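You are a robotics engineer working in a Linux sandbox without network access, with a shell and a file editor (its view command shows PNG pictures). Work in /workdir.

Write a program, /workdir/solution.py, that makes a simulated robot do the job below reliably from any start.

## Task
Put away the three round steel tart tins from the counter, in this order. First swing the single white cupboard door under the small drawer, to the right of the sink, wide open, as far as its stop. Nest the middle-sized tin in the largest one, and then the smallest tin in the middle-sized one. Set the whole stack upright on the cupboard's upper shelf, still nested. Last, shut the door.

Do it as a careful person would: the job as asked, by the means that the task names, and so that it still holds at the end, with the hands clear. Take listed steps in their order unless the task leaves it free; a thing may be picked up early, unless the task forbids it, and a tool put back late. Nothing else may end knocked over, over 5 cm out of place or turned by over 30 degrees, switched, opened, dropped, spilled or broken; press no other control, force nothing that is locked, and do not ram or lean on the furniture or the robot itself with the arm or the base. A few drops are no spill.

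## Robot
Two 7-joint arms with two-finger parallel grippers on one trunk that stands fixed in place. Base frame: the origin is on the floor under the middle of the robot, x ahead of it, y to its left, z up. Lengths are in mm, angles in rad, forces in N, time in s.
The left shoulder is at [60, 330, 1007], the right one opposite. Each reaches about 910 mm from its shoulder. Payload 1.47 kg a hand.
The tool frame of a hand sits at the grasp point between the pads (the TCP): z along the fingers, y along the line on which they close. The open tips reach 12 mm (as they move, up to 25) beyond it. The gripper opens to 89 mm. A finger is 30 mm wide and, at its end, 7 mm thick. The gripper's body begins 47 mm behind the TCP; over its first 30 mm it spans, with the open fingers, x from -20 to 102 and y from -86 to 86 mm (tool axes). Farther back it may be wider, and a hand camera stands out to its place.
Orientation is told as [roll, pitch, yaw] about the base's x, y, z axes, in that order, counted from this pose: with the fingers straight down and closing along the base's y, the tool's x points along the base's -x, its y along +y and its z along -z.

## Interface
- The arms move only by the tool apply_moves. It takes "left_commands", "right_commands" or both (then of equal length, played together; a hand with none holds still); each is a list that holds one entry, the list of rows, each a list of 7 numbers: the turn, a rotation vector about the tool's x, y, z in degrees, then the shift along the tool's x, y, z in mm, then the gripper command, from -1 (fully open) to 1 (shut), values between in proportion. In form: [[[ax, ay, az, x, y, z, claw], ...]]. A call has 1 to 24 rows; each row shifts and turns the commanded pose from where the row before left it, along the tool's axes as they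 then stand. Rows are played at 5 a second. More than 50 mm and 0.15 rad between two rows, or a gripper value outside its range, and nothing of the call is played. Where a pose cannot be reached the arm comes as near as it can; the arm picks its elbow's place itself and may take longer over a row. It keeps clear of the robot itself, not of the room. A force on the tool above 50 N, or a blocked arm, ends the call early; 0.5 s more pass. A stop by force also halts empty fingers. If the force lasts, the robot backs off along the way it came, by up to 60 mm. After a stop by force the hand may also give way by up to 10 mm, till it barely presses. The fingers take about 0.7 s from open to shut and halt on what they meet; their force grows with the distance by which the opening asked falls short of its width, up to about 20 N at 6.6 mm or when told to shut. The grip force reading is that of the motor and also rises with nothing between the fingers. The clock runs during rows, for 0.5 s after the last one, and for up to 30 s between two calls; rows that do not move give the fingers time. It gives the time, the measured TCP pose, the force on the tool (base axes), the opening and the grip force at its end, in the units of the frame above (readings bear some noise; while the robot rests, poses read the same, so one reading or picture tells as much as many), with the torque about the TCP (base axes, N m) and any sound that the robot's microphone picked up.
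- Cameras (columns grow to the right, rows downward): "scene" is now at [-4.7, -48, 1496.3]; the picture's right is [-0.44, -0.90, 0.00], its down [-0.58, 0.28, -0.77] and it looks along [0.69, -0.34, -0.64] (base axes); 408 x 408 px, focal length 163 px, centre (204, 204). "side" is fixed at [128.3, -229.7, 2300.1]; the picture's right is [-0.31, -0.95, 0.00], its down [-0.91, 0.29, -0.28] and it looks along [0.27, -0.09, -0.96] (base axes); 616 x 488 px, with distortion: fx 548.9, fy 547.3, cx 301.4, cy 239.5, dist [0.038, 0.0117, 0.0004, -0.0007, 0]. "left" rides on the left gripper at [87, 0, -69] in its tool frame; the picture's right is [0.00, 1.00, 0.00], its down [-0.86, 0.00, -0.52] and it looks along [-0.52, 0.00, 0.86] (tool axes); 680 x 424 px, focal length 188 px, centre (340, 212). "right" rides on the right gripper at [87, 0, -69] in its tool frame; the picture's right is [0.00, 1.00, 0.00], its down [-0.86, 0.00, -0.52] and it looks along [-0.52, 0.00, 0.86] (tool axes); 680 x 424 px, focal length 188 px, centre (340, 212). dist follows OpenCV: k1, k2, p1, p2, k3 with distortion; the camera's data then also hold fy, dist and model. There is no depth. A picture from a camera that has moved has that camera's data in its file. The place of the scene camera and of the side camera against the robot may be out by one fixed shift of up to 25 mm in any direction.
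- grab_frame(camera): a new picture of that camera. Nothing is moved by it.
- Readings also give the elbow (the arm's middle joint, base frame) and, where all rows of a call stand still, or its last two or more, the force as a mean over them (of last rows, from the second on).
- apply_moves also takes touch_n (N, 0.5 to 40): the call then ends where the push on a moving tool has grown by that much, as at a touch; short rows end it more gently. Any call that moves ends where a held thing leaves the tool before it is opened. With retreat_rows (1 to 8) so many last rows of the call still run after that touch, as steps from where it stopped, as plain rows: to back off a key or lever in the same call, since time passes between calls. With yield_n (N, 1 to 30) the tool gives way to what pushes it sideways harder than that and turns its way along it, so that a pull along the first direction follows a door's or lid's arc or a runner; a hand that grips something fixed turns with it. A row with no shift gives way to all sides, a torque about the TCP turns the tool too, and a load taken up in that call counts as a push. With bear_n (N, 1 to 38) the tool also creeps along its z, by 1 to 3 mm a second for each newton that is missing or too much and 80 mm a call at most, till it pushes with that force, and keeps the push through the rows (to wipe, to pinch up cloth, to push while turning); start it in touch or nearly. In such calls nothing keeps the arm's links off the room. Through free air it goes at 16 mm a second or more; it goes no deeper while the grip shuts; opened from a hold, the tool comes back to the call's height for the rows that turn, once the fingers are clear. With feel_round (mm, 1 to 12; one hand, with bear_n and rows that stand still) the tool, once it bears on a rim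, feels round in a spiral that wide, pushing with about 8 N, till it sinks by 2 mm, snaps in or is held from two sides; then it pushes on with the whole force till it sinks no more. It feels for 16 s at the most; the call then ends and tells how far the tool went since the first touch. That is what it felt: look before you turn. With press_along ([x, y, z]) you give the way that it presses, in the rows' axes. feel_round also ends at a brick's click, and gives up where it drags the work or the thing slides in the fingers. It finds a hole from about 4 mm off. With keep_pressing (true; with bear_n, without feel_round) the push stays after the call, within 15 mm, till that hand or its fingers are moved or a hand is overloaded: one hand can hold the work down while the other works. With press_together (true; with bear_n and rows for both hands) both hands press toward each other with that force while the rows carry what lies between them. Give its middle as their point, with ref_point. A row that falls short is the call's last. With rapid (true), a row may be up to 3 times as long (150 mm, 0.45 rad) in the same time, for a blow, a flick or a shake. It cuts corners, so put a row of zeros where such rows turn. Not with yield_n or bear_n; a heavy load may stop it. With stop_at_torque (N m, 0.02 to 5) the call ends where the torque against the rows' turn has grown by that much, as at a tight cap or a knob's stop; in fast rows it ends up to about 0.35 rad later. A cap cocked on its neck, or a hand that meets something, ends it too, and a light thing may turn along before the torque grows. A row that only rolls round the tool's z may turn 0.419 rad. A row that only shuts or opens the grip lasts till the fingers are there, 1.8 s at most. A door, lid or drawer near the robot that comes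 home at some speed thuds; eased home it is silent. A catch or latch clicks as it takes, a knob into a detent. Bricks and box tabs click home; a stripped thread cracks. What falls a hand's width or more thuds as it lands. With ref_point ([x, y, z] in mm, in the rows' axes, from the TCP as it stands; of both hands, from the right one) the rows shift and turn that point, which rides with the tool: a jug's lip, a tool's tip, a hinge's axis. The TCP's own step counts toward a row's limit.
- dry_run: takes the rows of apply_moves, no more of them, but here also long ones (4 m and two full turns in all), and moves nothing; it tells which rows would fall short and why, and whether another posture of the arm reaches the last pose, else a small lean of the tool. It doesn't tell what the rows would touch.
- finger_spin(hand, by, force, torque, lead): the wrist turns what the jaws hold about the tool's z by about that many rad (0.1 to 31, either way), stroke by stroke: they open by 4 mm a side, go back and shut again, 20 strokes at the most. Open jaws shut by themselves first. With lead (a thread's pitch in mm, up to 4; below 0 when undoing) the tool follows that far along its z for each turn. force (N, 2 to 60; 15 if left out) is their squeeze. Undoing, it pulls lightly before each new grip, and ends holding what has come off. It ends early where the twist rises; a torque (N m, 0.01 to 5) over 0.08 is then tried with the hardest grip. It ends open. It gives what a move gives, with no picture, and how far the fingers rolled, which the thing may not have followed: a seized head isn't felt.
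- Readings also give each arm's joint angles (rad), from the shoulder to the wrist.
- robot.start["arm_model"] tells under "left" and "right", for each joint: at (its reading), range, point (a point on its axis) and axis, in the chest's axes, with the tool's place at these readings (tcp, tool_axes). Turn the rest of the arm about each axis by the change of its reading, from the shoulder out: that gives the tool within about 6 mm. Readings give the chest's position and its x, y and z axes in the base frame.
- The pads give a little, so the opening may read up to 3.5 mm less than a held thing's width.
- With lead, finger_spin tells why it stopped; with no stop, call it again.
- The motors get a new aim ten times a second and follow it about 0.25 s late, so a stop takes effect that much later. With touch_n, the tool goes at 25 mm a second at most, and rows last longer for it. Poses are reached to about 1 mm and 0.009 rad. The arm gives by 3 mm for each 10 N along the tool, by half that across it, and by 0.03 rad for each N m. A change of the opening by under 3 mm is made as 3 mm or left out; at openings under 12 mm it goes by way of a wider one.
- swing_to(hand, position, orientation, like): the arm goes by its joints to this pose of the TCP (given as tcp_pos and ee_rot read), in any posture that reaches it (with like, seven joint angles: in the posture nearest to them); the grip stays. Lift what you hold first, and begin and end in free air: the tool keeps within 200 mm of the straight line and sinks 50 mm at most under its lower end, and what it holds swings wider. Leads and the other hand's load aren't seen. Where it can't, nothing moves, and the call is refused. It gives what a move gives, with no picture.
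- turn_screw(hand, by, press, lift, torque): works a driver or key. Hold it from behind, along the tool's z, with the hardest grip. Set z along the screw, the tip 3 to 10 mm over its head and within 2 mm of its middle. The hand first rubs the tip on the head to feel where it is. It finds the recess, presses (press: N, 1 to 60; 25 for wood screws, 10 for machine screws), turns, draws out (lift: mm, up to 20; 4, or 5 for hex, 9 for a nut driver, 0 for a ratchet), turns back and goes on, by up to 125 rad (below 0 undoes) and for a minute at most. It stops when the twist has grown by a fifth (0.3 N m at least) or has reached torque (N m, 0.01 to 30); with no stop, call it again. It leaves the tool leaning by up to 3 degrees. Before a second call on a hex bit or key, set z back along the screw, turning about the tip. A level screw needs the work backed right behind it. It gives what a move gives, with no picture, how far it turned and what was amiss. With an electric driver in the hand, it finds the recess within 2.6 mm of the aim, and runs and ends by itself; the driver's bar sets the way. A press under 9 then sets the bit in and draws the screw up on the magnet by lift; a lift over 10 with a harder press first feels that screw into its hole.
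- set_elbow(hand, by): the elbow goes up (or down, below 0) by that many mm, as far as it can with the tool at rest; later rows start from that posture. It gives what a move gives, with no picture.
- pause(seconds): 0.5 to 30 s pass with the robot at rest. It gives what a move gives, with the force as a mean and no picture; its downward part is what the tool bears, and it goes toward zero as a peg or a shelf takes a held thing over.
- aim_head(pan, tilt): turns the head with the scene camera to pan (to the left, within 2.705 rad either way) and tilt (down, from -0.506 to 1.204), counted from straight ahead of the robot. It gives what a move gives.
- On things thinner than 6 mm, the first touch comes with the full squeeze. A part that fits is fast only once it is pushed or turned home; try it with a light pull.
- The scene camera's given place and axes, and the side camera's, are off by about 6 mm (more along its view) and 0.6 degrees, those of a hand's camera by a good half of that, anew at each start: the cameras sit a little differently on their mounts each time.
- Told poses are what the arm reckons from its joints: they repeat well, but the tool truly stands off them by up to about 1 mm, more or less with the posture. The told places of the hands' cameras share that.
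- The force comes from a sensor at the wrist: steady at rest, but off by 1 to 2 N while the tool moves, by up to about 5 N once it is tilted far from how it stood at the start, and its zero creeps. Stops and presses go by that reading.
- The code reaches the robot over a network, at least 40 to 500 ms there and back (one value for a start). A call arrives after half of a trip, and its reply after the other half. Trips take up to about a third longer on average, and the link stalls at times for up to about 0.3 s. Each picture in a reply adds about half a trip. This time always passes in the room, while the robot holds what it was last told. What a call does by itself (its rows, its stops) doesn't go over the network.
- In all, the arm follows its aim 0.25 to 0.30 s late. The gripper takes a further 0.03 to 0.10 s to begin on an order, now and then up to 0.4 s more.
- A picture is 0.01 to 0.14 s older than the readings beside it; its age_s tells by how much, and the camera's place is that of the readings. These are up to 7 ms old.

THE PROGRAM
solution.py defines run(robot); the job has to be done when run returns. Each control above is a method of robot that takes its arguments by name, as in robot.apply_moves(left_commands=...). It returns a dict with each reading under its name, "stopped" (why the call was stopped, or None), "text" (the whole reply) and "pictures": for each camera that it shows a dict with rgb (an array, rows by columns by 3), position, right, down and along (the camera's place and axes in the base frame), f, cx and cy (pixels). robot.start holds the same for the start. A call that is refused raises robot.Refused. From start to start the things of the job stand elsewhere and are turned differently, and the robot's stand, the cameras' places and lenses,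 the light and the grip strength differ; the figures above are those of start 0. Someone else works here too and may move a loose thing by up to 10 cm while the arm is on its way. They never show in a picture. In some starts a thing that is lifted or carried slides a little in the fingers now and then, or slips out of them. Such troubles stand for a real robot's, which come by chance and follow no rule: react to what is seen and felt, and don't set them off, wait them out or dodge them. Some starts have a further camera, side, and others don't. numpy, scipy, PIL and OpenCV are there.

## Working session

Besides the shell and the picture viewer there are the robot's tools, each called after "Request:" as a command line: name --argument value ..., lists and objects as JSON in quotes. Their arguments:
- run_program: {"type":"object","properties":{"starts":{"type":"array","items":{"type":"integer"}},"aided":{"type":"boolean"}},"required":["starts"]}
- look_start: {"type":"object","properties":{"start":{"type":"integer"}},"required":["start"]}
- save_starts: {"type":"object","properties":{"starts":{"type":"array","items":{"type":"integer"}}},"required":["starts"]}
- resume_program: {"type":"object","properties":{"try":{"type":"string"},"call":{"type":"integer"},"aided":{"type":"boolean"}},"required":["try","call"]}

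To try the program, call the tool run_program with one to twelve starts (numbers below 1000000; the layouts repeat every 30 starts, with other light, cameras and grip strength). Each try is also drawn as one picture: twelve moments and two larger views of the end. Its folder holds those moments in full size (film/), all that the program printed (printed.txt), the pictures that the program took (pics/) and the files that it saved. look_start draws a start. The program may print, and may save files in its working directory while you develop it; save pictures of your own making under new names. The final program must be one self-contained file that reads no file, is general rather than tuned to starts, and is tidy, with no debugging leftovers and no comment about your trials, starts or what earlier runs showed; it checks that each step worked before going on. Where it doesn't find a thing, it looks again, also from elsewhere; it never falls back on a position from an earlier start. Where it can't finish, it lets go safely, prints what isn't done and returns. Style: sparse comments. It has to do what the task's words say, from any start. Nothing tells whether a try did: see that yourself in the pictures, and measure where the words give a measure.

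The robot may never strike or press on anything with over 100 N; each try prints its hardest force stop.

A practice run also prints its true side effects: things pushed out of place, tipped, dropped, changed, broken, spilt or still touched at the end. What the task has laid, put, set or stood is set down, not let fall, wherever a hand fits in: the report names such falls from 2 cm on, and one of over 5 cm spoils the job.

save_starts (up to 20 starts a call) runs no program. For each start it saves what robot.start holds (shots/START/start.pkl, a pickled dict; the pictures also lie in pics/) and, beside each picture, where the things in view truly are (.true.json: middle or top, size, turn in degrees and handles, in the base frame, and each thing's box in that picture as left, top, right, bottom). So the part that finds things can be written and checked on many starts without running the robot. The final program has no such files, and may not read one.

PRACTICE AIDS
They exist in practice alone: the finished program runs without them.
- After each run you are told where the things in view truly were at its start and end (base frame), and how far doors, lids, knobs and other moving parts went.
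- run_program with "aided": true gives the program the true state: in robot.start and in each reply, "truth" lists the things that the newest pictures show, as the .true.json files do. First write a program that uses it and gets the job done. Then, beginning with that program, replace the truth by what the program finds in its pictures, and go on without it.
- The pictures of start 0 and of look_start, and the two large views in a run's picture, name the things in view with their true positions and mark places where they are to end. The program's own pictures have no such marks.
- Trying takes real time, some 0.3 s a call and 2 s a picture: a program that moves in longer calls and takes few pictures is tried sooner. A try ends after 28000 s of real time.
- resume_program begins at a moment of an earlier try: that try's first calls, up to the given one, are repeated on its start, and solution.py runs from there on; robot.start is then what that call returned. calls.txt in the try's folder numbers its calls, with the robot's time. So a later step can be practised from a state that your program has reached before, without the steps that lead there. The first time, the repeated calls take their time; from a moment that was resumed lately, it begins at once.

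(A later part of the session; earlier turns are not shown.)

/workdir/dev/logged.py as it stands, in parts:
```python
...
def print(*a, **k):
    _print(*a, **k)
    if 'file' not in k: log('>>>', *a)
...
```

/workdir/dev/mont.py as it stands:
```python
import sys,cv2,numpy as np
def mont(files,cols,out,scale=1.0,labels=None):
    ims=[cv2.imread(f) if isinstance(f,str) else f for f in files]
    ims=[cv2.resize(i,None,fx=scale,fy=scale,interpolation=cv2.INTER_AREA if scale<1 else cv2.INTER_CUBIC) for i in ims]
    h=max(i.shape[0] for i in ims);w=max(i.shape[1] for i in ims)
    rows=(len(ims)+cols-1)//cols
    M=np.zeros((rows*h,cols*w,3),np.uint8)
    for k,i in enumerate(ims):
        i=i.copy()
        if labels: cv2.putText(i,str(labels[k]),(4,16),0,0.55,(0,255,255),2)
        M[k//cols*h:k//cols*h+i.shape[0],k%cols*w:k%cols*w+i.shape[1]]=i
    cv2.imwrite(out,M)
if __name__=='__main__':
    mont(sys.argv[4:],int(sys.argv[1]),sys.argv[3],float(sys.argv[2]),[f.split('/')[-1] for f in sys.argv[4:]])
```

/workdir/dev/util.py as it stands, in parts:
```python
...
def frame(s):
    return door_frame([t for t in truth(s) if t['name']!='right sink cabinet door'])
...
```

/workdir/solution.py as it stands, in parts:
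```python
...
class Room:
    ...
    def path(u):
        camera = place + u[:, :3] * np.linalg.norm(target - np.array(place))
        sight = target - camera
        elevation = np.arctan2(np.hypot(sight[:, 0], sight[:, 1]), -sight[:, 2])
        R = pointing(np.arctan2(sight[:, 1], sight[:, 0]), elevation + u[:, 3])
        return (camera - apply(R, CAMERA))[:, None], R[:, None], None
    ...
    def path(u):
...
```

View /workdir/runs/029_start1038/film.png

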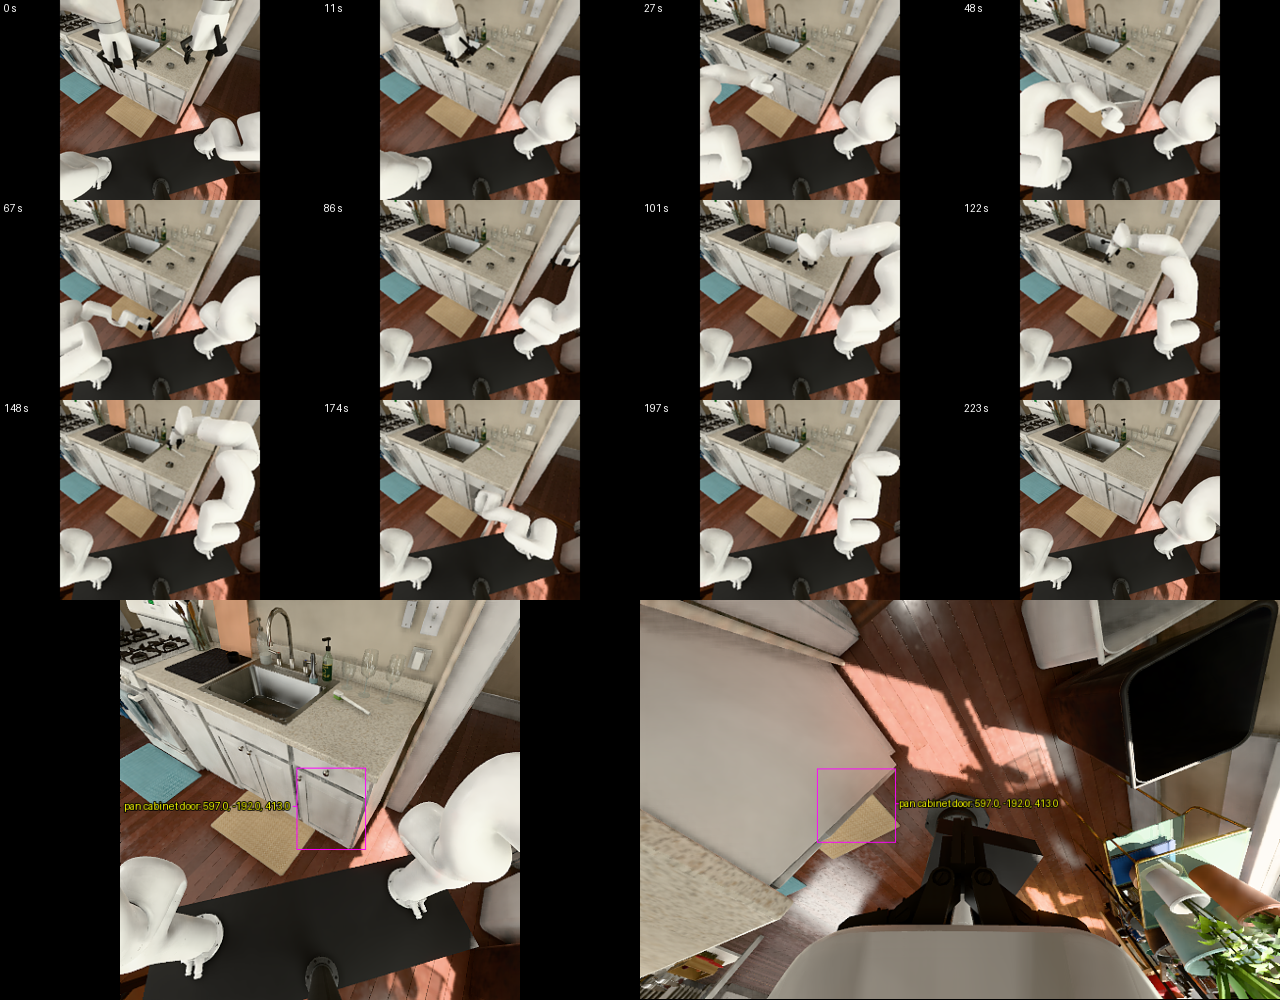

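Request:
run_program --starts '[1040,1041,1042,1043,1044,1045,1046,1047,1048,1049]'

```text
start 1040: the program ran to its end; ended at 215 s after 122 calls; force stops 0; side effects: none; picture: runs/030_start1040/film.png
truly, at the start (base frame, mm): pan cabinet door middle [558.0, -414.0, 413.0], turned to 0.0 degrees (shut 0.0, open 105.0); tart mold middle [673.0, -575.0, 926.0], turned -100.0 degrees; tart mold middle [722.0, -341.0, 926.0], turned -49.0 degrees; tart mold middle [593.0, -441.0, 926.0], turned 41.0 degrees
truly, at the end (base frame, mm): pan cabinet door middle [558.0, -414.0, 413.0], turned to 0.0 degrees (shut 0.0, open 105.0); tart mold middle [666.0, -429.0, 435.0], turned -86.0 degrees; tart mold middle [665.0, -429.0, 431.0], turned -38.0 degrees; tart mold middle [667.0, -429.0, 439.0], turned 74.0 degrees; dishwasher quick wash button middle [534.0, 628.0, 785.0], slid to -0.0 (shut 0.0, open 3.0)
truly, parts that move: pan cabinet door turns from 0 (shut) to 105 (open) degrees: 0 at the start, 0 to 105 on the way, 0 at the end; dishwasher start button slides from 0 (shut) to 3 (open) mm: -0 at the start, -0 to -0 on the way, -0 at the end; dishwasher quick wash button slides from 0 (shut) to 3 (open) mm: -0 at the start, -0 to -0 on the way, -0 at the end; cutlery drawer slides from 0 (shut) to 359 (open) mm: 0 at the start, 0 to 0 on the way, 0 at the end; right sink cabinet door turns from 0 (shut) to 105 (open) degrees: 0 at the start, 0 to 0 on the way, 0 at the end
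The tins stand nested on the upper shelf and the door is shut.

start 1041: the program ran to its end; ended at 215 s after 122 calls; force stops 0; side effects: none; picture: runs/030_start1041/film.png
truly, at the start (base frame, mm): pan cabinet door middle [617.0, 244.0, 413.0], turned to 0.0 degrees (shut 0.0, open 105.0); tart mold middle [622.0, 268.0, 926.0], turned 36.0 degrees; tart mold middle [612.0, 436.0, 926.0], turned -155.0 degrees; tart mold middle [700.0, 396.0, 926.0], turned -14.0 degrees
truly, at the end (base frame, mm): pan cabinet door middle [617.0, 244.0, 413.0], turned to 0.0 degrees (shut 0.0, open 105.0); tart mold middle [675.0, 336.0, 435.0], turned 48.0 degrees; tart mold middle [674.0, 337.0, 431.0], turned -141.0 degrees; tart mold middle [675.0, 335.0, 439.0], turned -11.0 degrees; pan cabinet upper shelf top [822.0, 455.0, 420.0], turned -45.0 degrees
truly, parts that move: pan cabinet door turns from 0 (shut) to 105 (open) degrees: 0 at the start, 0 to 105 on the way, 0 at the end; cutlery drawer slides from 0 (shut) to 359 (open) mm: 0 at the start, 0 to 0 on the way, 0 at the end; right sink cabinet door turns from 0 (shut) to 105 (open) degrees: 0 at the start, 0 to 0 on the way, 0 at the end; faucet spout turns from -70 (shut) to 70 (open) degrees: 0 at the start, 0 to 0 on the way, 0 at the end; cold tap turns from 0 (shut) to 80 (open) degrees: 0 at the start, 0 to 0 on the way, 0 at the end; hot tap turns from 0 (shut) to 80 (open) degrees: 0 at the start, 0 to 0 on the way, 0 at the end; hand soap pump slides from 0 (shut) to 14 (open) mm: -0 at the start, -0 to -0 on the way, -0 at the end
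The tins stand nested on the upper shelf and the door is shut.

start 1042: the program ran to its end; ended at 231 s after 122 calls; force stops 0; side effects: none; picture: runs/030_start1042/film.png
truly, at the start (base frame, mm): pan cabinet door middle [608.0, -164.0, 413.0], turned to 0.0 degrees (shut 0.0, open 105.0); tart mold middle [666.0, -51.0, 926.0], turned -21.0 degrees; tart mold middle [710.0, -216.0, 926.0], turned -131.0 degrees; tart mold middle [719.0, 34.0, 926.0], turned -157.0 degrees
truly, at the end (base frame, mm): pan cabinet door middle [608.0, -164.0, 413.0], turned to 0.0 degrees (shut 0.0, open 105.0); tart mold middle [713.0, -224.0, 435.0], turned -21.0 degrees; tart mold middle [713.0, -224.0, 431.0], turned -144.0 degrees; tart mold middle [712.0, -223.0, 439.0], turned -161.0 degrees
truly, parts that move: pan cabinet door turns from 0 (shut) to 105 (open) degrees: 0 at the start, 0 to 105 on the way, 0 at the end; cutlery drawer slides from 0 (shut) to 359 (open) mm: 0 at the start, 0 to 0 on the way, 0 at the end; right sink cabinet door turns from 0 (shut) to 105 (open) degrees: 0 at the start, 0 to 0 on the way, 0 at the end
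The tins stand nested on the upper shelf and the door is shut.

start 1043: the program ran to its end; ended at 258 s after 131 calls; force stops 0; side effects: none; picture: runs/030_start1043/film.png
truly, at the start (base frame, mm): pan cabinet door middle [617.0, 102.0, 413.0], turned to 0.0 degrees (shut 0.0, open 105.0); tart mold middle [741.0, 170.0, 926.0], turned 46.0 degrees; tart mold middle [681.0, 313.0, 926.0], turned -51.0 degrees; tart mold middle [600.0, 371.0, 926.0], turned -87.0 degrees
truly, at the end (base frame, mm): pan cabinet door middle [617.0, 102.0, 413.0], turned to -0.0 degrees (shut 0.0, open 105.0); tart mold middle [650.0, 210.0, 435.0], turned 12.0 degrees; tart mold middle [650.0, 211.0, 431.0], turned -82.0 degrees; tart mold middle [649.0, 209.0, 439.0], turned -108.0 degrees; pan cabinet upper shelf top [822.0, 313.0, 420.0], turned -45.0 degrees
truly, parts that move: pan cabinet door turns from 0 (shut) to 105 (open) degrees: 0 at the start, 0 to 105 on the way, -0 at the end; faucet spout turns from -70 (shut) to 70 (open) degrees: 0 at the start, 0 to 0 on the way, 0 at the end; cutlery drawer slides from 0 (shut) to 359 (open) mm: 0 at the start, 0 to 0 on the way, 0 at the end; right sink cabinet door turns from 0 (shut) to 105 (open) degrees: 0 at the start, 0 to 0 on the way, 0 at the end; hot tap turns from 0 (shut) to 80 (open) degrees: 0 at the start, 0 to 0 on the way, 0 at the end; cold tap turns from 0 (shut) to 80 (open) degrees: 0 at the start, 0 to 0 on the way, 0 at the end
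The tins stand nested on the upper shelf and the door is shut.

start 1044: the program ran to its end; ended at 252 s after 120 calls; force stops 0; side effects: none; picture: runs/030_start1044/film.png
truly, at the start (base frame, mm): pan cabinet door middle [633.0, -86.0, 413.0], turned to 0.0 degrees (shut 0.0, open 105.0); tart mold middle [690.0, -246.0, 926.0], turned 53.0 degrees; tart mold middle [561.0, -198.0, 926.0], turned -96.0 degrees; tart mold middle [684.0, -90.0, 926.0], turned -122.0 degrees
truly, at the end (base frame, mm): pan cabinet door middle [633.0, -86.0, 413.0], turned to 0.0 degrees (shut 0.0, open 105.0); tart mold middle [645.0, -187.0, 435.0], turned 61.0 degrees; tart mold middle [645.0, -188.0, 431.0], turned -85.0 degrees; tart mold middle [645.0, -185.0, 439.0], turned -109.0 degrees
truly, parts that move: pan cabinet door turns from 0 (shut) to 105 (open) degrees: 0 at the start, 0 to 102.5 on the way, 0 at the end; cutlery drawer slides from 0 (shut) to 359 (open) mm: 0 at the start, 0 to 0 on the way, 0 at the end; right sink cabinet door turns from 0 (shut) to 105 (open) degrees: 0 at the start, 0 to 0 on the way, 0 at the end
The tins stand nested on the upper shelf and the door is shut.

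start 1045: the program ran to its end; ended at 259 s after 133 calls; force stops 0; side effects: none; picture: runs/030_start1045/film.png
truly, at the start (base frame, mm): pan cabinet door middle [608.0, -64.0, 413.0], turned to 0.0 degrees (shut 0.0, open 105.0); tart mold middle [646.0, -268.0, 926.0], turned -76.0 degrees; tart mold middle [627.0, -37.0, 926.0], turned -176.0 degrees; tart mold middle [844.0, 162.0, 926.0], turned -87.0 degrees
truly, at the end (base frame, mm): pan cabinet door middle [608.0, -64.0, 413.0], turned to 0.0 degrees (shut 0.0, open 105.0); tart mold middle [702.0, -126.0, 435.0], turned -95.0 degrees; tart mold middle [701.0, -125.0, 431.0], turned 155.0 degrees; tart mold middle [702.0, -127.0, 439.0], turned -169.0 degrees
truly, parts that move: pan cabinet door turns from 0 (shut) to 105 (open) degrees: 0 at the start, 0 to 105 on the way, 0 at the end; cutlery drawer slides from 0 (shut) to 359 (open) mm: 0 at the start, 0 to 0 on the way, 0 at the end; dishwasher start button slides from 0 (shut) to 3 (open) mm: -0 at the start, -0 to -0 on the way, -0 at the end; right sink cabinet door turns from 0 (shut) to 105 (open) degrees: 0 at the start, 0 to 0 on the way, 0 at the end; dishwasher quick wash button slides from 0 (shut) to 3 (open) mm: -0 at the start, -0 to -0 on the way, -0 at the end; faucet spout turns from -70 (shut) to 70 (open) degrees: 0 at the start, 0 to 0 on the way, 0 at the end; hot tap turns from 0 (shut) to 80 (open) degrees: 0 at the start, 0 to 0 on the way, 0 at the end; cold tap turns from 0 (shut) to 80 (open) degrees: 0 at the start, 0 to 0 on the way, 0 at the end
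The tins stand nested on the upper shelf and the door is shut.

start 1046: the program ran to its end; ended at 273 s after 126 calls; force stops 0; side effects: none; picture: runs/030_start1046/film.png
truly, at the start (base frame, mm): pan cabinet door middle [609.0, 386.0, 413.0], turned to 0.0 degrees (shut 0.0, open 105.0); tart mold middle [806.0, 449.0, 926.0], turned 125.0 degrees; tart mold middle [598.0, 245.0, 926.0], turned 162.0 degrees; tart mold middle [786.0, 576.0, 926.0], turned -55.0 degrees
truly, at the end (base frame, mm): pan cabinet door middle [609.0, 386.0, 413.0], turned to 0.0 degrees (shut 0.0, open 105.0); tart mold middle [716.0, 388.0, 435.0], turned 86.0 degrees; tart mold middle [715.0, 389.0, 431.0], turned 172.0 degrees; tart mold middle [715.0, 387.0, 439.0], turned -90.0 degrees; pan cabinet upper shelf top [903.0, 390.0, 420.0], turned -90.0 degrees
truly, parts that move: pan cabinet door turns from 0 (shut) to 105 (open) degrees: 0 at the start, 0 to 105 on the way, 0 at the end; cutlery drawer slides from 0 (shut) to 359 (open) mm: 0 at the start, 0 to 0 on the way, 0 at the end; right sink cabinet door turns from 0 (shut) to 105 (open) degrees: 0 at the start, 0 to 0 on the way, 0 at the end; cold tap turns from 0 (shut) to 80 (open) degrees: 0 at the start, 0 to 0 on the way, 0 at the end; left sink cabinet door turns from 0 (shut) to 105 (open) degrees: 0 at the start, 0 to 0 on the way, 0 at the end
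The tins stand nested on the upper shelf and the door is shut.

start 1047: the program ran to its end; ended at 235 s after 125 calls; force stops 0; side effects: none; picture: runs/030_start1047/film.png
truly, at the start (base frame, mm): pan cabinet door middle [436.0, -558.0, 413.0], turned to 0.0 degrees (shut 0.0, open 105.0); tart mold middle [318.0, -745.0, 926.0], turned 48.0 degrees; tart mold middle [643.0, -579.0, 926.0], turned -31.0 degrees; tart mold middle [564.0, -701.0, 926.0], turned 176.0 degrees
truly, at the end (base frame, mm): pan cabinet door middle [436.0, -558.0, 413.0], turned to 0.0 degrees (shut 0.0, open 105.0); tart mold middle [488.0, -664.0, 435.0], turned 38.0 degrees; tart mold middle [488.0, -665.0, 431.0], turned -49.0 degrees; tart mold middle [487.0, -664.0, 439.0], turned 162.0 degrees
truly, parts that move: pan cabinet door turns from 0 (shut) to 105 (open) degrees: 0 at the start, 0 to 102 on the way, 0 at the end; cutlery drawer slides from 0 (shut) to 359 (open) mm: 0 at the start, 0 to 0 on the way, 0 at the end; right sink cabinet door turns from 0 (shut) to 105 (open) degrees: 0 at the start, 0 to 0 on the way, 0 at the end
The tins stand nested on the upper shelf and the door is shut.

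start 1048: the program ran to its end; ended at 268 s after 145 calls; force stops 0; side effects: none; picture: runs/030_start1048/film.png
truly, at the start (base frame, mm): pan cabinet door middle [658.0, 86.0, 413.0], turned to 0.0 degrees (shut 0.0, open 105.0); tart mold middle [752.0, -68.0, 926.0], turned -93.0 degrees; tart mold middle [852.0, 44.0, 926.0], turned -120.0 degrees; tart mold middle [672.0, 276.0, 926.0], turned 103.0 degrees
truly, at the end (base frame, mm): pan cabinet door middle [658.0, 86.0, 413.0], turned to -0.0 degrees (shut 0.0, open 105.0); tart mold middle [729.0, 165.0, 435.0], turned -69.0 degrees; tart mold middle [728.0, 166.0, 431.0], turned -103.0 degrees; tart mold middle [730.0, 165.0, 439.0], turned 105.0 degrees; pan cabinet upper shelf top [952.0, 90.0, 420.0], turned -90.0 degrees
truly, parts that move: pan cabinet door turns from 0 (shut) to 105 (open) degrees: 0 at the start, 0 to 105 on the way, -0 at the end; cutlery drawer slides from 0 (shut) to 359 (open) mm: 0 at the start, 0 to 0 on the way, 0 at the end; right sink cabinet door turns from 0 (shut) to 105 (open) degrees: 0 at the start, 0 to 0 on the way, 0 at the end
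Trying again: the tins stood too far apart.
The tins stand nested on the upper shelf and the door is shut.

start 1049: the program ran to its end; ended at 317 s after 154 calls; force stops 0; side effects: none; picture: runs/030_start1049/film.png
truly, at the start (base frame, mm): pan cabinet door middle [608.0, -64.0, 413.0], turned to 0.0 degrees (shut 0.0, open 105.0); tart mold middle [806.0, -161.0, 926.0], turned -62.0 degrees; tart mold middle [635.0, 154.0, 926.0], turned -9.0 degrees; tart mold middle [850.0, 53.0, 926.0], turned 56.0 degrees
truly, at the end (base frame, mm): pan cabinet door middle [608.0, -64.0, 413.0], turned to 0.0 degrees (shut 0.0, open 105.0); tart mold middle [707.0, -130.0, 435.0], turned -113.0 degrees; tart mold middle [707.0, -129.0, 431.0], turned -57.0 degrees; tart mold middle [707.0, -131.0, 439.0], turned -25.0 degrees
truly, parts that move: pan cabinet door turns from 0 (shut) to 105 (open) degrees: 0 at the start, 0 to 105 on the way, 0 at the end; cutlery drawer slides from 0 (shut) to 359 (open) mm: 0 at the start, 0 to 0 on the way, 0 at the end; right sink cabinet door turns from 0 (shut) to 105 (open) degrees: 0 at the start, 0 to 0 on the way, 0 at the end; faucet spout turns from -70 (shut) to 70 (open) degrees: 0 at the start, 0 to 0 on the way, 0 at the end
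Trying again: the right arm stopped short: stopped in row 22 (right hand): the held thing left the tool; the commanded pose is now the measured one.
The tins stand nested on the upper shelf and the door is shut.
```

```bash
cd /workdir && grep -n -i "trunk\|plate\|def open_door\|def swing_door\|def push_door\|DOOR_STOP\|door_limit" solution.py | head -40; for s in 029_start1038 030_start1044 030_start1047; do echo == $s; ls runs/$s/film; ls runs/$s/pics | head -30; sed -n 1,60p runs/$s/calls.txt | cut -c1-200; done
```

```text
22:DOOR_THICK, DOOR_WIDE, DOOR_TOP, DOOR_STOP = 17.0, 388.0, 701.0, np.radians(105)
188:    def door_limit(self):
190:        angles = np.linspace(0, DOOR_STOP, 211)
193:        return angles[(gaps < 3) & (angles > np.pi / 2)].min(initial=DOOR_STOP)
1120:    def open_door(self):
1123:        self.swing_door(DOOR_STOP)
1151:    def swing_door(self, end):
1154:        start = np.clip(room.door, 0.15, DOOR_STOP) if end == 0 else min(room.door, DOOR_STOP - 0.15)
1168:        limit = {0: 0, DOOR_STOP: room.door_limit()}.get(end)
1179:            room.door = np.clip(self.door_angle(P), 0, DOOR_STOP)
== 029_start1038
00_0s.png
01_11s.png
02_27s.png
03_48s.png
04_67s.png
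05_86s.png
06_101s.png
07_122s.png
08_148s.png
09_174s.png
10_197s.png
11_223s.png
000_left.json
000_left.png
000_right.json
000_right.png
000_scene.json
000_scene.png
000_side.json
000_side.png
001_scene.json
001_scene.png
002_left.json
002_left.png
003_right.json
003_right.png
013_left.json
013_left.png
059_right.json
059_right.png
061_right.json
061_right.png
064_right.json
064_right.png
066_right.json
066_right.png
069_right.json
069_right.png
075_right.json
075_right.png
082_right.json
082_right.png
1 0.1 s grab_frame
2 0.2 s grab_frame
3 0.6 s grab_frame
4 3.8 s swing_to
5 5.3 s swing_to
6 7.5 s swing_to
7 9.8 s swing_to
8 11.4 s swing_to
9 13.1 s swing_to
10 14.8 s swing_to
11 14.8 s grab_frame
12 20.0 s apply_moves
13 21.8 s swing_to
14 23.2 s swing_to
15 24.7 s swing_to
16 26.8 s swing_to
17 28.2 s swing_to
18 30.1 s apply_moves
19 32.5 s apply_moves
20 33.7 s apply_moves
21 34.9 s apply_moves
22 36.5 s apply_moves
23 40.3 s apply_moves
24 41.9 s apply_moves
25 43.3 s apply_moves
26 48.3 s apply_moves
27 49.9 s swing_to
28 51.3 s swing_to
29 52.7 s swing_to
30 54.9 s swing_to
31 56.0 s swing_to
32 60.2 s apply_moves
33 62.0 s apply_moves
34 67.3 s apply_moves
35 68.7 s apply_moves
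36 71.9 s apply_moves
37 73.1 s apply_moves
38 74.7 s apply_moves
39 79.7 s swing_to
40 81.5 s swing_to
41 83.0 s swing_to
42 84.0 s apply_moves
43 86.0 s swing_to
44 87.5 s swing_to
45 89.0 s apply_moves
46 89.1 s grab_frame
47 90.8 s apply_moves
48 90.8 s grab_frame
49 93.3 s apply_moves
50 93.3 s grab_frame
51 95.8 s apply_moves
52 95.9 s grab_frame
53 100.8 s apply_moves
54 100.8 s grab_frame
55 103.8 s apply_moves
56 108.7 s apply_moves
57 109.9 s apply_moves
58 110.9 s apply_moves
59 111.0 s grab_frame
60 114.9 s apply_moves
== 030_start1044
00_0s.png
01_12s.png
02_30s.png
03_52s.png
04_69s.png
05_88s.png
06_102s.png
07_126s.png
08_152s.png
09_181s.png
10_216s.png
11_252s.png
000_left.json
000_left.png
000_right.json
000_right.png
000_scene.json
000_scene.png
000_side.json
000_side.png
001_scene.json
001_scene.png
002_left.json
002_left.png
003_right.json
003_right.png
014_left.json
014_left.png
057_right.json
057_right.png
059_right.json
059_right.png
062_right.json
062_right.png
064_right.json
064_right.png
067_right.json
067_right.png
073_right.json
073_right.png
079_right.json
079_right.png
1 0.2 s grab_frame
2 0.8 s grab_frame
3 1.4 s grab_frame
4 5.3 s swing_to
5 7.2 s swing_to
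6 9.1 s swing_to
7 11.7 s swing_to
8 13.5 s swing_to
9 15.3 s swing_to
10 17.3 s swing_to
11 17.7 s grab_frame
12 23.2 s apply_moves
13 24.9 s swing_to
14 27.4 s swing_to
15 29.9 s swing_to
16 31.4 s apply_moves
17 34.1 s apply_moves
18 36.0 s apply_moves
19 37.5 s apply_moves
20 39.4 s apply_moves
21 43.5 s apply_moves
22 45.6 s apply_moves
23 47.4 s apply_moves
24 52.1 s apply_moves
25 54.1 s swing_to
26 55.9 s swing_to
27 57.7 s swing_to
28 60.2 s swing_to
29 62.8 s swing_to
30 66.5 s apply_moves
31 68.6 s apply_moves
32 74.2 s apply_moves
33 77.2 s apply_moves
34 78.8 s apply_moves
35 80.6 s apply_moves
36 85.5 s swing_to
37 88.2 s swing_to
38 90.3 s apply_moves
39 92.7 s swing_to
40 94.3 s swing_to
41 96.2 s apply_moves
42 96.6 s grab_frame
43 98.6 s apply_moves
44 99.0 s grab_frame
45 101.8 s apply_moves
46 102.2 s grab_frame
47 105.2 s apply_moves
48 105.6 s grab_frame
49 109.7 s apply_moves
50 110.1 s grab_frame
51 112.8 s apply_moves
52 118.2 s apply_moves
53 119.5 s apply_moves
54 120.8 s apply_moves
55 121.1 s grab_frame
56 125.5 s apply_moves
57 127.3 s swing_to
58 128.9 s swing_to
59 130.1 s apply_moves
60 130.4 s grab_frame
== 030_start1047
00_0s.png
01_16s.png
02_28s.png
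03_48s.png
04_68s.png
05_86s.png
06_101s.png
07_121s.png
08_142s.png
09_178s.png
10_203s.png
11_235s.png
000_left.json
000_left.png
000_right.json
000_right.png
000_scene.json
000_scene.png
000_side.json
000_side.png
001_scene.json
001_scene.png
002_left.json
002_left.png
003_right.json
003_right.png
010_right.json
010_right.png
052_right.json
052_right.png
055_right.json
055_right.png
057_right.json
057_right.png
060_right.json
060_right.png
064_right.json
064_right.png
070_right.json
070_right.png
075_right.json
075_right.png
1 0.1 s grab_frame
2 0.3 s grab_frame
3 0.5 s grab_frame
4 4.4 s swing_to
5 6.2 s swing_to
6 7.9 s swing_to
7 9.4 s swing_to
8 10.8 s swing_to
9 10.9 s grab_frame
10 16.1 s apply_moves
11 18.6 s swing_to
12 20.3 s swing_to
13 22.2 s swing_to
14 24.3 s apply_moves
15 26.6 s apply_moves
16 28.4 s apply_moves
17 29.7 s apply_moves
18 31.4 s apply_moves
19 35.2 s apply_moves
20 36.6 s apply_moves
21 38.3 s apply_moves
22 42.3 s apply_moves
23 44.8 s swing_to
24 46.1 s swing_to
25 47.6 s swing_to
26 49.1 s swing_to
27 50.5 s swing_to
28 52.1 s swing_to
29 55.6 s apply_moves
30 57.5 s apply_moves
31 62.5 s apply_moves
32 65.6 s apply_moves
33 67.0 s apply_moves
34 68.5 s apply_moves
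35 72.7 s swing_to
36 74.1 s swing_to
37 75.5 s swing_to
38 76.8 s swing_to
39 78.2 s apply_moves
40 79.1 s apply_moves
41 79.2 s grab_frame
42 80.6 s apply_moves
43 80.7 s grab_frame
44 83.2 s apply_moves
45 83.3 s grab_frame
46 85.7 s apply_moves
47 85.8 s grab_frame
48 91.3 s apply_moves
49 92.6 s apply_moves
50 92.7 s grab_frame
51 95.6 s apply_moves
52 100.7 s apply_moves
53 101.8 s apply_moves
54 103.0 s apply_moves
55 103.1 s grab_frame
56 105.5 s apply_moves
57 106.5 s swing_to
58 107.4 s apply_moves
59 107.5 s grab_frame
60 109.1 s apply_moves
```

```bash
cd /workdir && sed -n 14,60p solution.py; sed -n 150,260p solution.py; sed -n 1100,1260p solution.py; cat dev/util.py
```

```text
HANDS = ('left', 'right')
UP = np.array([0.0, 0.0, 1.0])

# The furniture's measures.
COUNTER_Z, COUNTER_FRONT, COUNTER_END = 915.0, -42.0, -38.0
SINK_FRONT, SINK_END = 32.0, 448.0
SHELF_Z, SHELF_FRONT = 420.0, 38.0
DOOR_THICK, DOOR_WIDE, DOOR_TOP, DOOR_STOP = 17.0, 388.0, 701.0, np.radians(105)
KNOB, KNOB_WIDE = np.array([-23.0, 360.0, 660.0]), 32.0
FURNITURE = {
    'counter': (COUNTER_FRONT, 610, COUNTER_END, 2500, 872, COUNTER_Z),
    'shelf': (SHELF_FRONT, 610, 0, 392, 400, SHELF_Z),
    'drawer': (0, 610, -20, 400, 695, 880),
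    'drawer knob': (-34, 0, 178, 214, 760, 796),
    'sink unit': (0, 610, 392, 2500, 0, 880),
    'sink knobs': (-36, 0, 730, 850, 640, 685),
    'end panel': (17, 610, -20, 0, 0, 880),
    'brush': (325, 425, 150, 400, 915, 955),
    'glasses': (440, 610, 60, 2500, 915, 1230),
    'tap': (310, 610, 720, 860, 915, 1330),
    'stove': (-90, 610, 1150, 2500, 0, 1020),
    'wall cupboards': (255, 610, -10, 2500, 1370, 2400),
    'wall': (570, 900, -2000, 2500, 0, 2400),
    'bins': (-2000, 900, -2000, -860, 0, 2400),
    'chairs': (-3000, -1200, -2000, 2500, 0, 1000),
}
DOOR = {
    'door': (0, DOOR_THICK, 0, DOOR_WIDE, 125, DOOR_TOP),
    'knob': (-32, 0, 344, 376, 644, 676),
}
TINS = {'large': 34.0, 'middle': 28.0, 'small': 22.0}
TIN_HIGH, TIN_FLOOR = 22.0, 4.0
AJAR = 0.65


class Trouble(Exception):
    """The job can't go on."""


class Mishap(Trouble):
    """Something went amiss that another try may mend."""


class OutOfReach(Mishap):
    """No arm has a clear way to do a move."""

def box_distance(points, boxes):
    boxes = np.asarray(boxes, np.float32)
    points = points.astype(np.float32)
    gaps = [np.abs(points[..., k, None] - (boxes[:, 2 * k] + boxes[:, 2 * k + 1]) / 2)
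            - (boxes[:, 2 * k + 1] - boxes[:, 2 * k]) / 2 for k in range(3)]
    outside = np.sqrt(sum(np.maximum(g, 0) ** 2 for g in gaps))
    return outside + np.minimum(np.maximum(np.maximum(gaps[0], gaps[1]), gaps[2]), 0)


def ball_distance(a, radius_a, b, radius_b):
    square = (a * a).sum(-1)[..., None] + (b * b).sum(-1)[..., None, :] - 2 * a @ np.swapaxes(b, -1, -2)
    return (np.sqrt(np.maximum(square, 0)) - radius_a[:, None] - radius_b).min((-1, -2))


def apart(a, b):
    return cdist(a * JOINT_WEIGHT, b * JOINT_WEIGHT)


class Room:
    """Where everything stands, and which arm motions are clear."""

    def __init__(self):
        self.origin, self.heading = np.zeros(3), 0.0
        self.door = 0.0
        self.tins = {}
        self.joints, self.rest = {}, {}
        self.random = np.random.default_rng(0)

    @property
    def axes(self):
        return turn(2, self.heading)

    def from_base(self, points):
        return (np.asarray(points, float) - self.origin) @ self.axes

    def to_base(self, points):
        return np.asarray(points, float) @ self.axes.T + self.origin

    def door_limit(self):
        """How far the door can open before it meets its stop, or the robot that stands in its way."""
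        angles = np.linspace(0, DOOR_STOP, 211)
        edge = vec(0, np.linspace(200, DOOR_WIDE, 20), DOOR_TOP - 5)
        gaps = box_distance(self.to_base(apply(turn(2, angles)[:, None], edge)), BODY).min((1, 2))
        return angles[(gaps < 3) & (angles > np.pi / 2)].min(initial=DOOR_STOP)

    def links(self, hand, q):
        angles = np.asarray(q, float) * JOINT_SIGN[hand] + JOINT_ZERO
        shape = angles.shape[:-1] + (3,)
        x, y, z = (np.broadcast_to(a, shape) for a in self.axes)
        p = np.broadcast_to(self.from_base(SHOULDER[hand]), shape)
        places, frames = [], []
        for j, (offset, twist, length) in enumerate(LINKS):
            if twist:
                y, z = twist * z, -twist * y
            p = p + offset * x + length * z
            c, s = np.cos(angles[..., j, None]), np.sin(angles[..., j, None])
            x, y = c * x + s * y, c * y - s * x
            places.append(p)
            frames.append(np.stack([x, y, z], -1))
        return np.stack(places, -2), np.stack(frames, -3)

    def tool(self, hand, q):
        p, R = self.links(hand, q)
        return p[..., 6, :] + FLANGE_TO_TCP * R[..., 6, :, 2], R[..., 6, :, :]

    def solve(self, hand, q, P, R, steps, softness=1e-5):
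        """Least joint motion towards a tool pose, as the robot's own controller makes it."""
        for _ in range(steps):
            p, frames = self.links(hand, q)
            tcp = p[..., 6, :] + FLANGE_TO_TCP * frames[..., 6, :, 2]
            spin = np.cross(frames[..., 6, :, :], R, axis=-2).sum(-1) / 2
            error = np.concatenate([(P - tcp) / 400, spin], -1)
            axes = frames[..., 2] * JOINT_SIGN[hand][:, None]
            Jt = np.concatenate([np.cross(axes, tcp[..., None, :] - p) / 400, axes], -1)
            damping = (softness + 0.05 * (error ** 2).sum(-1))[..., None, None] * np.eye(6)
            dq = (Jt @ np.linalg.solve(np.swapaxes(Jt, -1, -2) @ Jt + damping, error[..., None]))[..., 0]
            q = np.clip(q + dq / np.maximum(1, np.abs(dq).max(-1, keepdims=True) / 0.6), JOINT_LOW, JOINT_HIGH)
        return q

    def balls(self, hand, q, table):
        p, R = self.links(hand, q)
        link = table[:, 0].astype(int)
        middles = table[:, 1:4] * (MIRROR[link] if hand == 'left' else 1)
        return p[..., link, :] + (R[..., link, :, :] * middles[:, None]).sum(-1)

    def clearance(self, hand, q, opening, door=None, touch=(), load=None):
        """Spare room, in mm, to the furniture, the door, the tins and the robot itself.

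        The fingers and their load may touch the things named in `touch`.
        """
        table = cover(opening, load)
        C, radius = self.balls(hand, q, table), table[:, 4]

        def spare(names, distance, margin):
            margins = np.full((len(table), len(names)), margin, np.float32) + radius[:, None].astype(np.float32)
            margins[FINGERS:, [n in touch for n in names]] = -1000
            return (distance - margins).min((-1, -2))

        gaps = [spare(FURNITURE, box_distance(C, list(FURNITURE.values())), 7)]
        gaps.append(spare(DOOR, box_distance(C @ turn(2, self.door if door is None else door), list(DOOR.values())), 7))
        if self.tins:
            feet = np.array(list(self.tins.values()))
            across = np.linalg.norm(C[..., None, :2] - feet[:, :2], axis=-1) - [TINS[n] for n in self.tins]
            above = np.abs(C[..., None, 2] - feet[:, 2]) - TIN_HIGH
            gaps.append(spare(self.tins, np.hypot(np.maximum(across, 0), np.maximum(above, 0)), 3))
        body = box_distance(self.to_base(C[..., FOREARM:, :]), BODY) - radius[FOREARM:, None]
        idle = cover(FULL_OPEN)
        idle_balls = self.balls(other(hand), self.joints[other(hand)], idle)
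        gaps.append(np.minimum(body.min((-1, -2)) - 25, ball_distance(C, radius, idle_balls, idle[:, 4]) - 40))
        gaps.append(ball_distance(C[..., WRIST:, :], radius[WRIST:], C[..., :5, :], radius[:5]) - 20)
        gaps.append(ball_distance(C[..., 35:36, :], radius[35:36], C[..., 15:20, :], radius[15:20]) - 10)
            try:
                yield self.view(place, target)
            except OutOfReach:
                continue

    def find_cupboard(self):
        self.eyes.find_cupboard()
        self.room.choose_rest()
        for picture in self.lookouts():
            if self.eyes.refine_cupboard(picture):
                self.room.tins = find_tins(picture)
                return
        raise Mishap("the counter's edges were not found")

    def clear_hands(self):
        for self.hand in HANDS:
            self.arms.park(self.hand)

    # ------------------------------------------------------------ the door

    def open_door(self):
        if self.room.door < AJAR:
            self.pull_door()
        self.swing_door(DOOR_STOP)

    def shut_door(self):
        self.swing_door(0.0)

    def pull_door(self):
        arms, room = self.arms, self.room
        plan = self.plan('reach the knob', pull_move(room.door))
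        hand = plan.hand
        self.begin(plan, KNOB_OPENING)
        arms.follow(hand, plan.P[:3], plan.R[:3])
        if arms.attempt(hand, plan.P[3], plan.R[3], step=3, touch_n=3):
            arms.follow(hand, arms.pose(hand)[0] - 3 * plan.R[3, :, 2])
        width = arms.grip(hand, 0, yield_n=6)
        if abs(width - KNOB_WIDE) > 7:
            raise Mishap('the knob was missed')
        p, R = arms.pose(hand)
        angles = np.linspace(0, 1, 25)[1:] ** 1.4 * (plan.u[2] - room.door)
        for part in np.split(angles, [3, 8]):
            early = arms.attempt(hand, apply(turn(2, part), p), turn(2, part) @ R)
            if early:
                break
        room.door = self.door_angle(p @ turn(2, room.door))
        if early or not arms.holding(hand):
            raise Mishap(f'the door did not follow: {early}')
        arms.grip(hand, KNOB_OPENING)
        arms.withdraw(hand, 50)

    def swing_door(self, end):
        """Shove the door to an end of its travel; if no arm gets behind it, first draw it along by its edge."""
        room = self.room
        start = np.clip(room.door, 0.15, DOOR_STOP) if end == 0 else min(room.door, DOOR_STOP - 0.15)
        try:
            plan = self.plan('push the door', shove_move(start, end))
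        except OutOfReach:
            part = start + np.clip((end - start) / 2, -0.65, 0.65)
            self.shove(self.plan("reach the door's edge", shove_move(start, part, hooked=True), effort=2), start, part)
            start, plan = part, self.plan('push the door', shove_move(part, end))
        self.shove(plan, start, end)

    def shove(self, plan, start, end):
        arms, room, hand = self.arms, self.room, plan.hand
        side, last = np.sign(end - start), 3 + SHOVE_STEPS
        angles = np.linspace(start, end, SHOVE_STEPS + 1)
        P, R = plan.P[last] @ turn(2, end), turn(2, -end) @ plan.R[last]
        limit = {0: 0, DOOR_STOP: room.door_limit()}.get(end)
        near = end if limit is None else limit - side * 0.07
        free = 3 + np.flatnonzero(side * (near - angles) > 0)
        self.begin(plan, 0.0)
        arms.follow(hand, plan.P[1:3], plan.R[1:3], touch_n=10)
        arms.follow(hand, plan.P[3], plan.R[3], step=6)
        try:
            arms.follow(hand, [*plan.P[free], turn(2, near) @ P], [*plan.R[free], turn(2, near) @ R], step=16)
            if limit is not None:
                self.press_home(P, R, side, limit, end)
        finally:
            room.door = np.clip(self.door_angle(P), 0, DOOR_STOP)
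        swing = turn(2, room.door - end)
        arms.follow(hand, apply(swing, plan.P[last + 1:]), swing @ plan.R[last + 1:])

    def door_angle(self, point):
        """The door's angle, if the TCP now stands at this point of the door's frame."""
        return (bearing(self.arms.pose(self.hand)[0]) - bearing(point) + 1) % (2 * np.pi) - 1

    def press_home(self, P, R, side, limit, end):
        """Ease the door on until it stands firm, which has to be at its limit or beyond."""
        before = None
        for push in (5, 9, 15, 24):
            now = self.door_angle(P)
            swing = turn(2, now + side * np.arange(0.008, max(side * (end - now), 0) + 0.06, 0.008))
            felt = self.arms.attempt(self.hand, apply(swing, P), swing @ R, touch_n=push)
            reached = side * (self.door_angle(P) - limit)
            if not felt:
                break
            if before is not None and reached - before < 0.004 and reached > -0.035:
                return
            before = reached
        raise Mishap("the door's stop was not felt where it should be")

    # ------------------------------------------------------------ the tins

    def survey(self):
        """Find all three tins, and which of them are nested; one that is stuck on the stack is taken off."""
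        room, found, close_up = self.room, {}, None
        stack = room.tins.get('large')
        for picture in self.lookouts():
            found.update(find_tins(picture))
            stack, self.nested = found.get('large', stack), []
            room.tins = dict(found)
            if stack is not None and len(found) < len(TINS):
                room.tins = {n: foot for n, foot in found.items() if np.linalg.norm(foot - stack) > 50}
                room.tins['large'] = stack
                close_up = self.view(stack + [-35, 0, 175], stack)
                if not self.check_stack(close_up):
                    continue
            if not self.missing():
                return
        perched = {n: find_perched(close_up, n, room.tins['large']) for n in self.missing() if close_up}
        name = max(perched, key=lambda n: perched[n][0], default=None)
        if name is None or perched[name][0] < SURE + 0.2:
            raise Trouble('not all three tins were found')
        room.tins[name] = perched[name][1]
        self.move_aside(name)
        self.survey()

    def missing(self):
        return [name for name in TINS if name not in self.room.tins and name not in self.nested]

    def look(self, name):
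        """Note where the tins in view stand; returns how far the named one is from where it was thought to be."""
        tins, seen = self.room.tins, find_tins(self.picture())
        if name not in seen:
            raise Mishap(f'the {name} tin is not in sight')
        shifts = {n: np.linalg.norm(foot - tins[n]) for n, foot in seen.items() if n in tins}
        tins.update({n: seen[n] for n in shifts if n == name or shifts[n] < 130})
        return shifts[name]

    def check_stack(self, picture):
        """Note where the large tin stands and which tins sit right down in it; returns whether it was seen."""
        feet = find_stack(picture, self.room.tins['large'])
        if feet:
            self.nested = list(feet)[1:]
            self.room.tins = {n: foot for n, foot in {**self.room.tins, **feet}.items() if n not in self.nested}
        return bool(feet)

    def take(self, name, move, **options):
        """Grip a tin from above, following it if it has been moved; returns the plan and how the tin sits in the hand."""
        arms, room, plan = self.arms, self.room, None
        perched = room.tins[name][2] > COUNTER_Z
        for _ in range(1 if perched else 6):
            if plan is None or plan.slack < -3:
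                plan = self.plan(f'take the {name} tin', move(), **options)
                self.begin(plan, grip_opening(name))
            hand = plan.hand
            for k, tolerance in enumerate((15, 6, 4)):
                if arms.attempt(hand, plan.P[k], plan.R[k], **({'touch_n': 3} if k == GRIP else {})):
                    break
                shift = 0 if perched else self.look(name)
import json,cv2,numpy as np,pickle,glob,sys
sys.path.insert(0,'/workdir/dev')
from mont import mont
from base import *
def loadpic(f):
    d=json.load(open(f[:-4]+'.json'))
    for k in ('position','right','down','along'): d[k]=np.array(d[k])
    if 'dist' in d: d['dist']=np.array(d['dist'])
    d['rgb']=cv2.imread(f)[:,:,::-1].copy(); return d
def proj(c,P):
    d=np.asarray(P,float)-c['position']; z=d@c['along']; x=d@c['right']/z; y=d@c['down']/z
    if 'dist' in c:
        k1,k2,p1,p2,k3=c['dist']; r=x*x+y*y; g=1+k1*r+k2*r*r+k3*r**3
        x,y=x*g+2*p1*x*y+p2*(r+2*x*x),y*g+p1*(r+2*y*y)+2*p2*x*y
    return np.stack([c['cx']+c['f']*x,c['cy']+c.get('fy',c['f'])*y],-1),z
def ray(c,u,v):
    r=c['along']+c['right']*(u-c['cx'])/c['f']+c['down']*(v-c['cy'])/c['f']; return r/np.linalg.norm(r)
def ortho(c,O,U,V,nu,nv):
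    """image[v,u] = world O+u*U+v*V"""
    u,v=np.meshgrid(np.arange(nu),np.arange(nv))
    P=np.asarray(O,float)+u[...,None]*np.asarray(U,float)+v[...,None]*np.asarray(V,float)
    px,z=proj(c,P); px[z<=1]=-100
    return cv2.remap(c['rgb'],(px[...,0]-.5).astype('f4'),(px[...,1]-.5).astype('f4'),cv2.INTER_CUBIC)
def truth(s):
    th={}
    for f in glob.glob(f'/workdir/shots/{s}/pics/*.true.json'):
        for t in json.load(open(f))['things']: th[(t['name'],tuple(t['centre']))]=t
    return list(th.values())
def frame(s):
    return door_frame([t for t in truth(s) if t['name']!='right sink cabinet door'])
def start(s): return pickle.load(open(f'/workdir/shots/{s}/start.pkl','rb'))
def bgr(i): return np.ascontiguousarray(i[:,:,::-1])
```

```bash
cd /workdir && cat > dev/door3.py <<'EOF'
from PIL import Image
fs=[('029_start1038','05_86s'),('030_start1044','05_88s'),('030_start1047','05_86s')]
ims=[Image.open(f'runs/{a}/film/{b}.png').convert('RGB') for a,b in fs]
print([i.size for i in ims])
ims=[i.resize((600,int(600*i.size[1]/i.size[0])),Image.LANCZOS) for i in ims]
W=Image.new('RGB',(1800,ims[0].size[1]))
for k,i in enumerate(ims): W.paste(i,(600*k,0))
W.save('dev/door3.png')
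EOF
./py dev/door3.py
```

```text
[(640, 400), (640, 400), (640, 400)]
```

View /workdir/dev/door3.png

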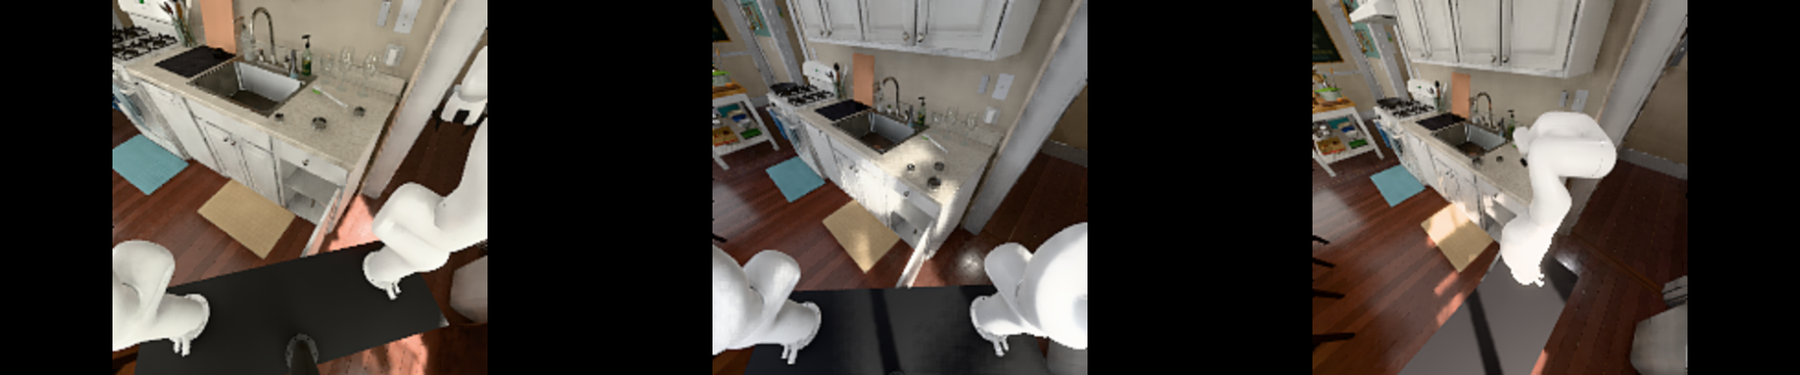

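```bash
cd /workdir && grep -n "^BODY" -A3 solution.py; cat > dev/door4.py <<'EOF'
import sys; sys.path.insert(0,'dev')
from util import *
for s,a in ((18,93.8),(24,102.5),(27,102.0)):
    fr=frame(s); print(s, fr)
EOF
./py dev/door4.py; grep -n "def door_frame" -A16 dev/base.py; for s in 029_start1038 030_start1044 030_start1047; do ls runs/$s; done; ls runs | grep -E "start(18|24|27)$"
```

```text
115:BODY = [(-150, 162, -458, 458, 680, 740), (-145, -85, -30, 30, 740, 1500), (-110, 50, -90, 90, 1420, 1580),
116-        (-80, 80, -80, 80, 0, 700), (10, 110, 280, 380, 740, 1055), (10, 110, -380, -280, 740, 1055)]
117-
118-# Balls that cover the right arm, of which the left is a mirror image: link, middle in the link's frame, radius.
18 (array([ 454., -324.,    0.]), np.float64(-0.7853981633974483))
24 (array([ 489., -218.,    0.]), np.float64(-0.7853981633974483))
27 (array([ 242., -550.,    0.]), np.float64(-1.5707963267948966))
49:def door_frame(truth):
50-    d = [t for t in truth if 'door' in t['name']][0]
51-    p = np.array(d['pivot']); h = np.array(d['handles'][0])
52-    th = np.arctan2(h[1] - p[1], h[0] - p[0]) - np.arctan2(360, -23) - np.radians(d['now'])
53-    th = np.round(th / np.radians(45)) * np.radians(45)
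54-    return np.array([p[0], p[1], 0.0]), th
calls.txt
film
film.png
pics
printed.txt
solution.py
calls.txt
film
film.png
pics
printed.txt
solution.py
calls.txt
film
film.png
pics
printed.txt
solution.py
017_start27
018_start18
018_start24
018_start27
019_start27
```

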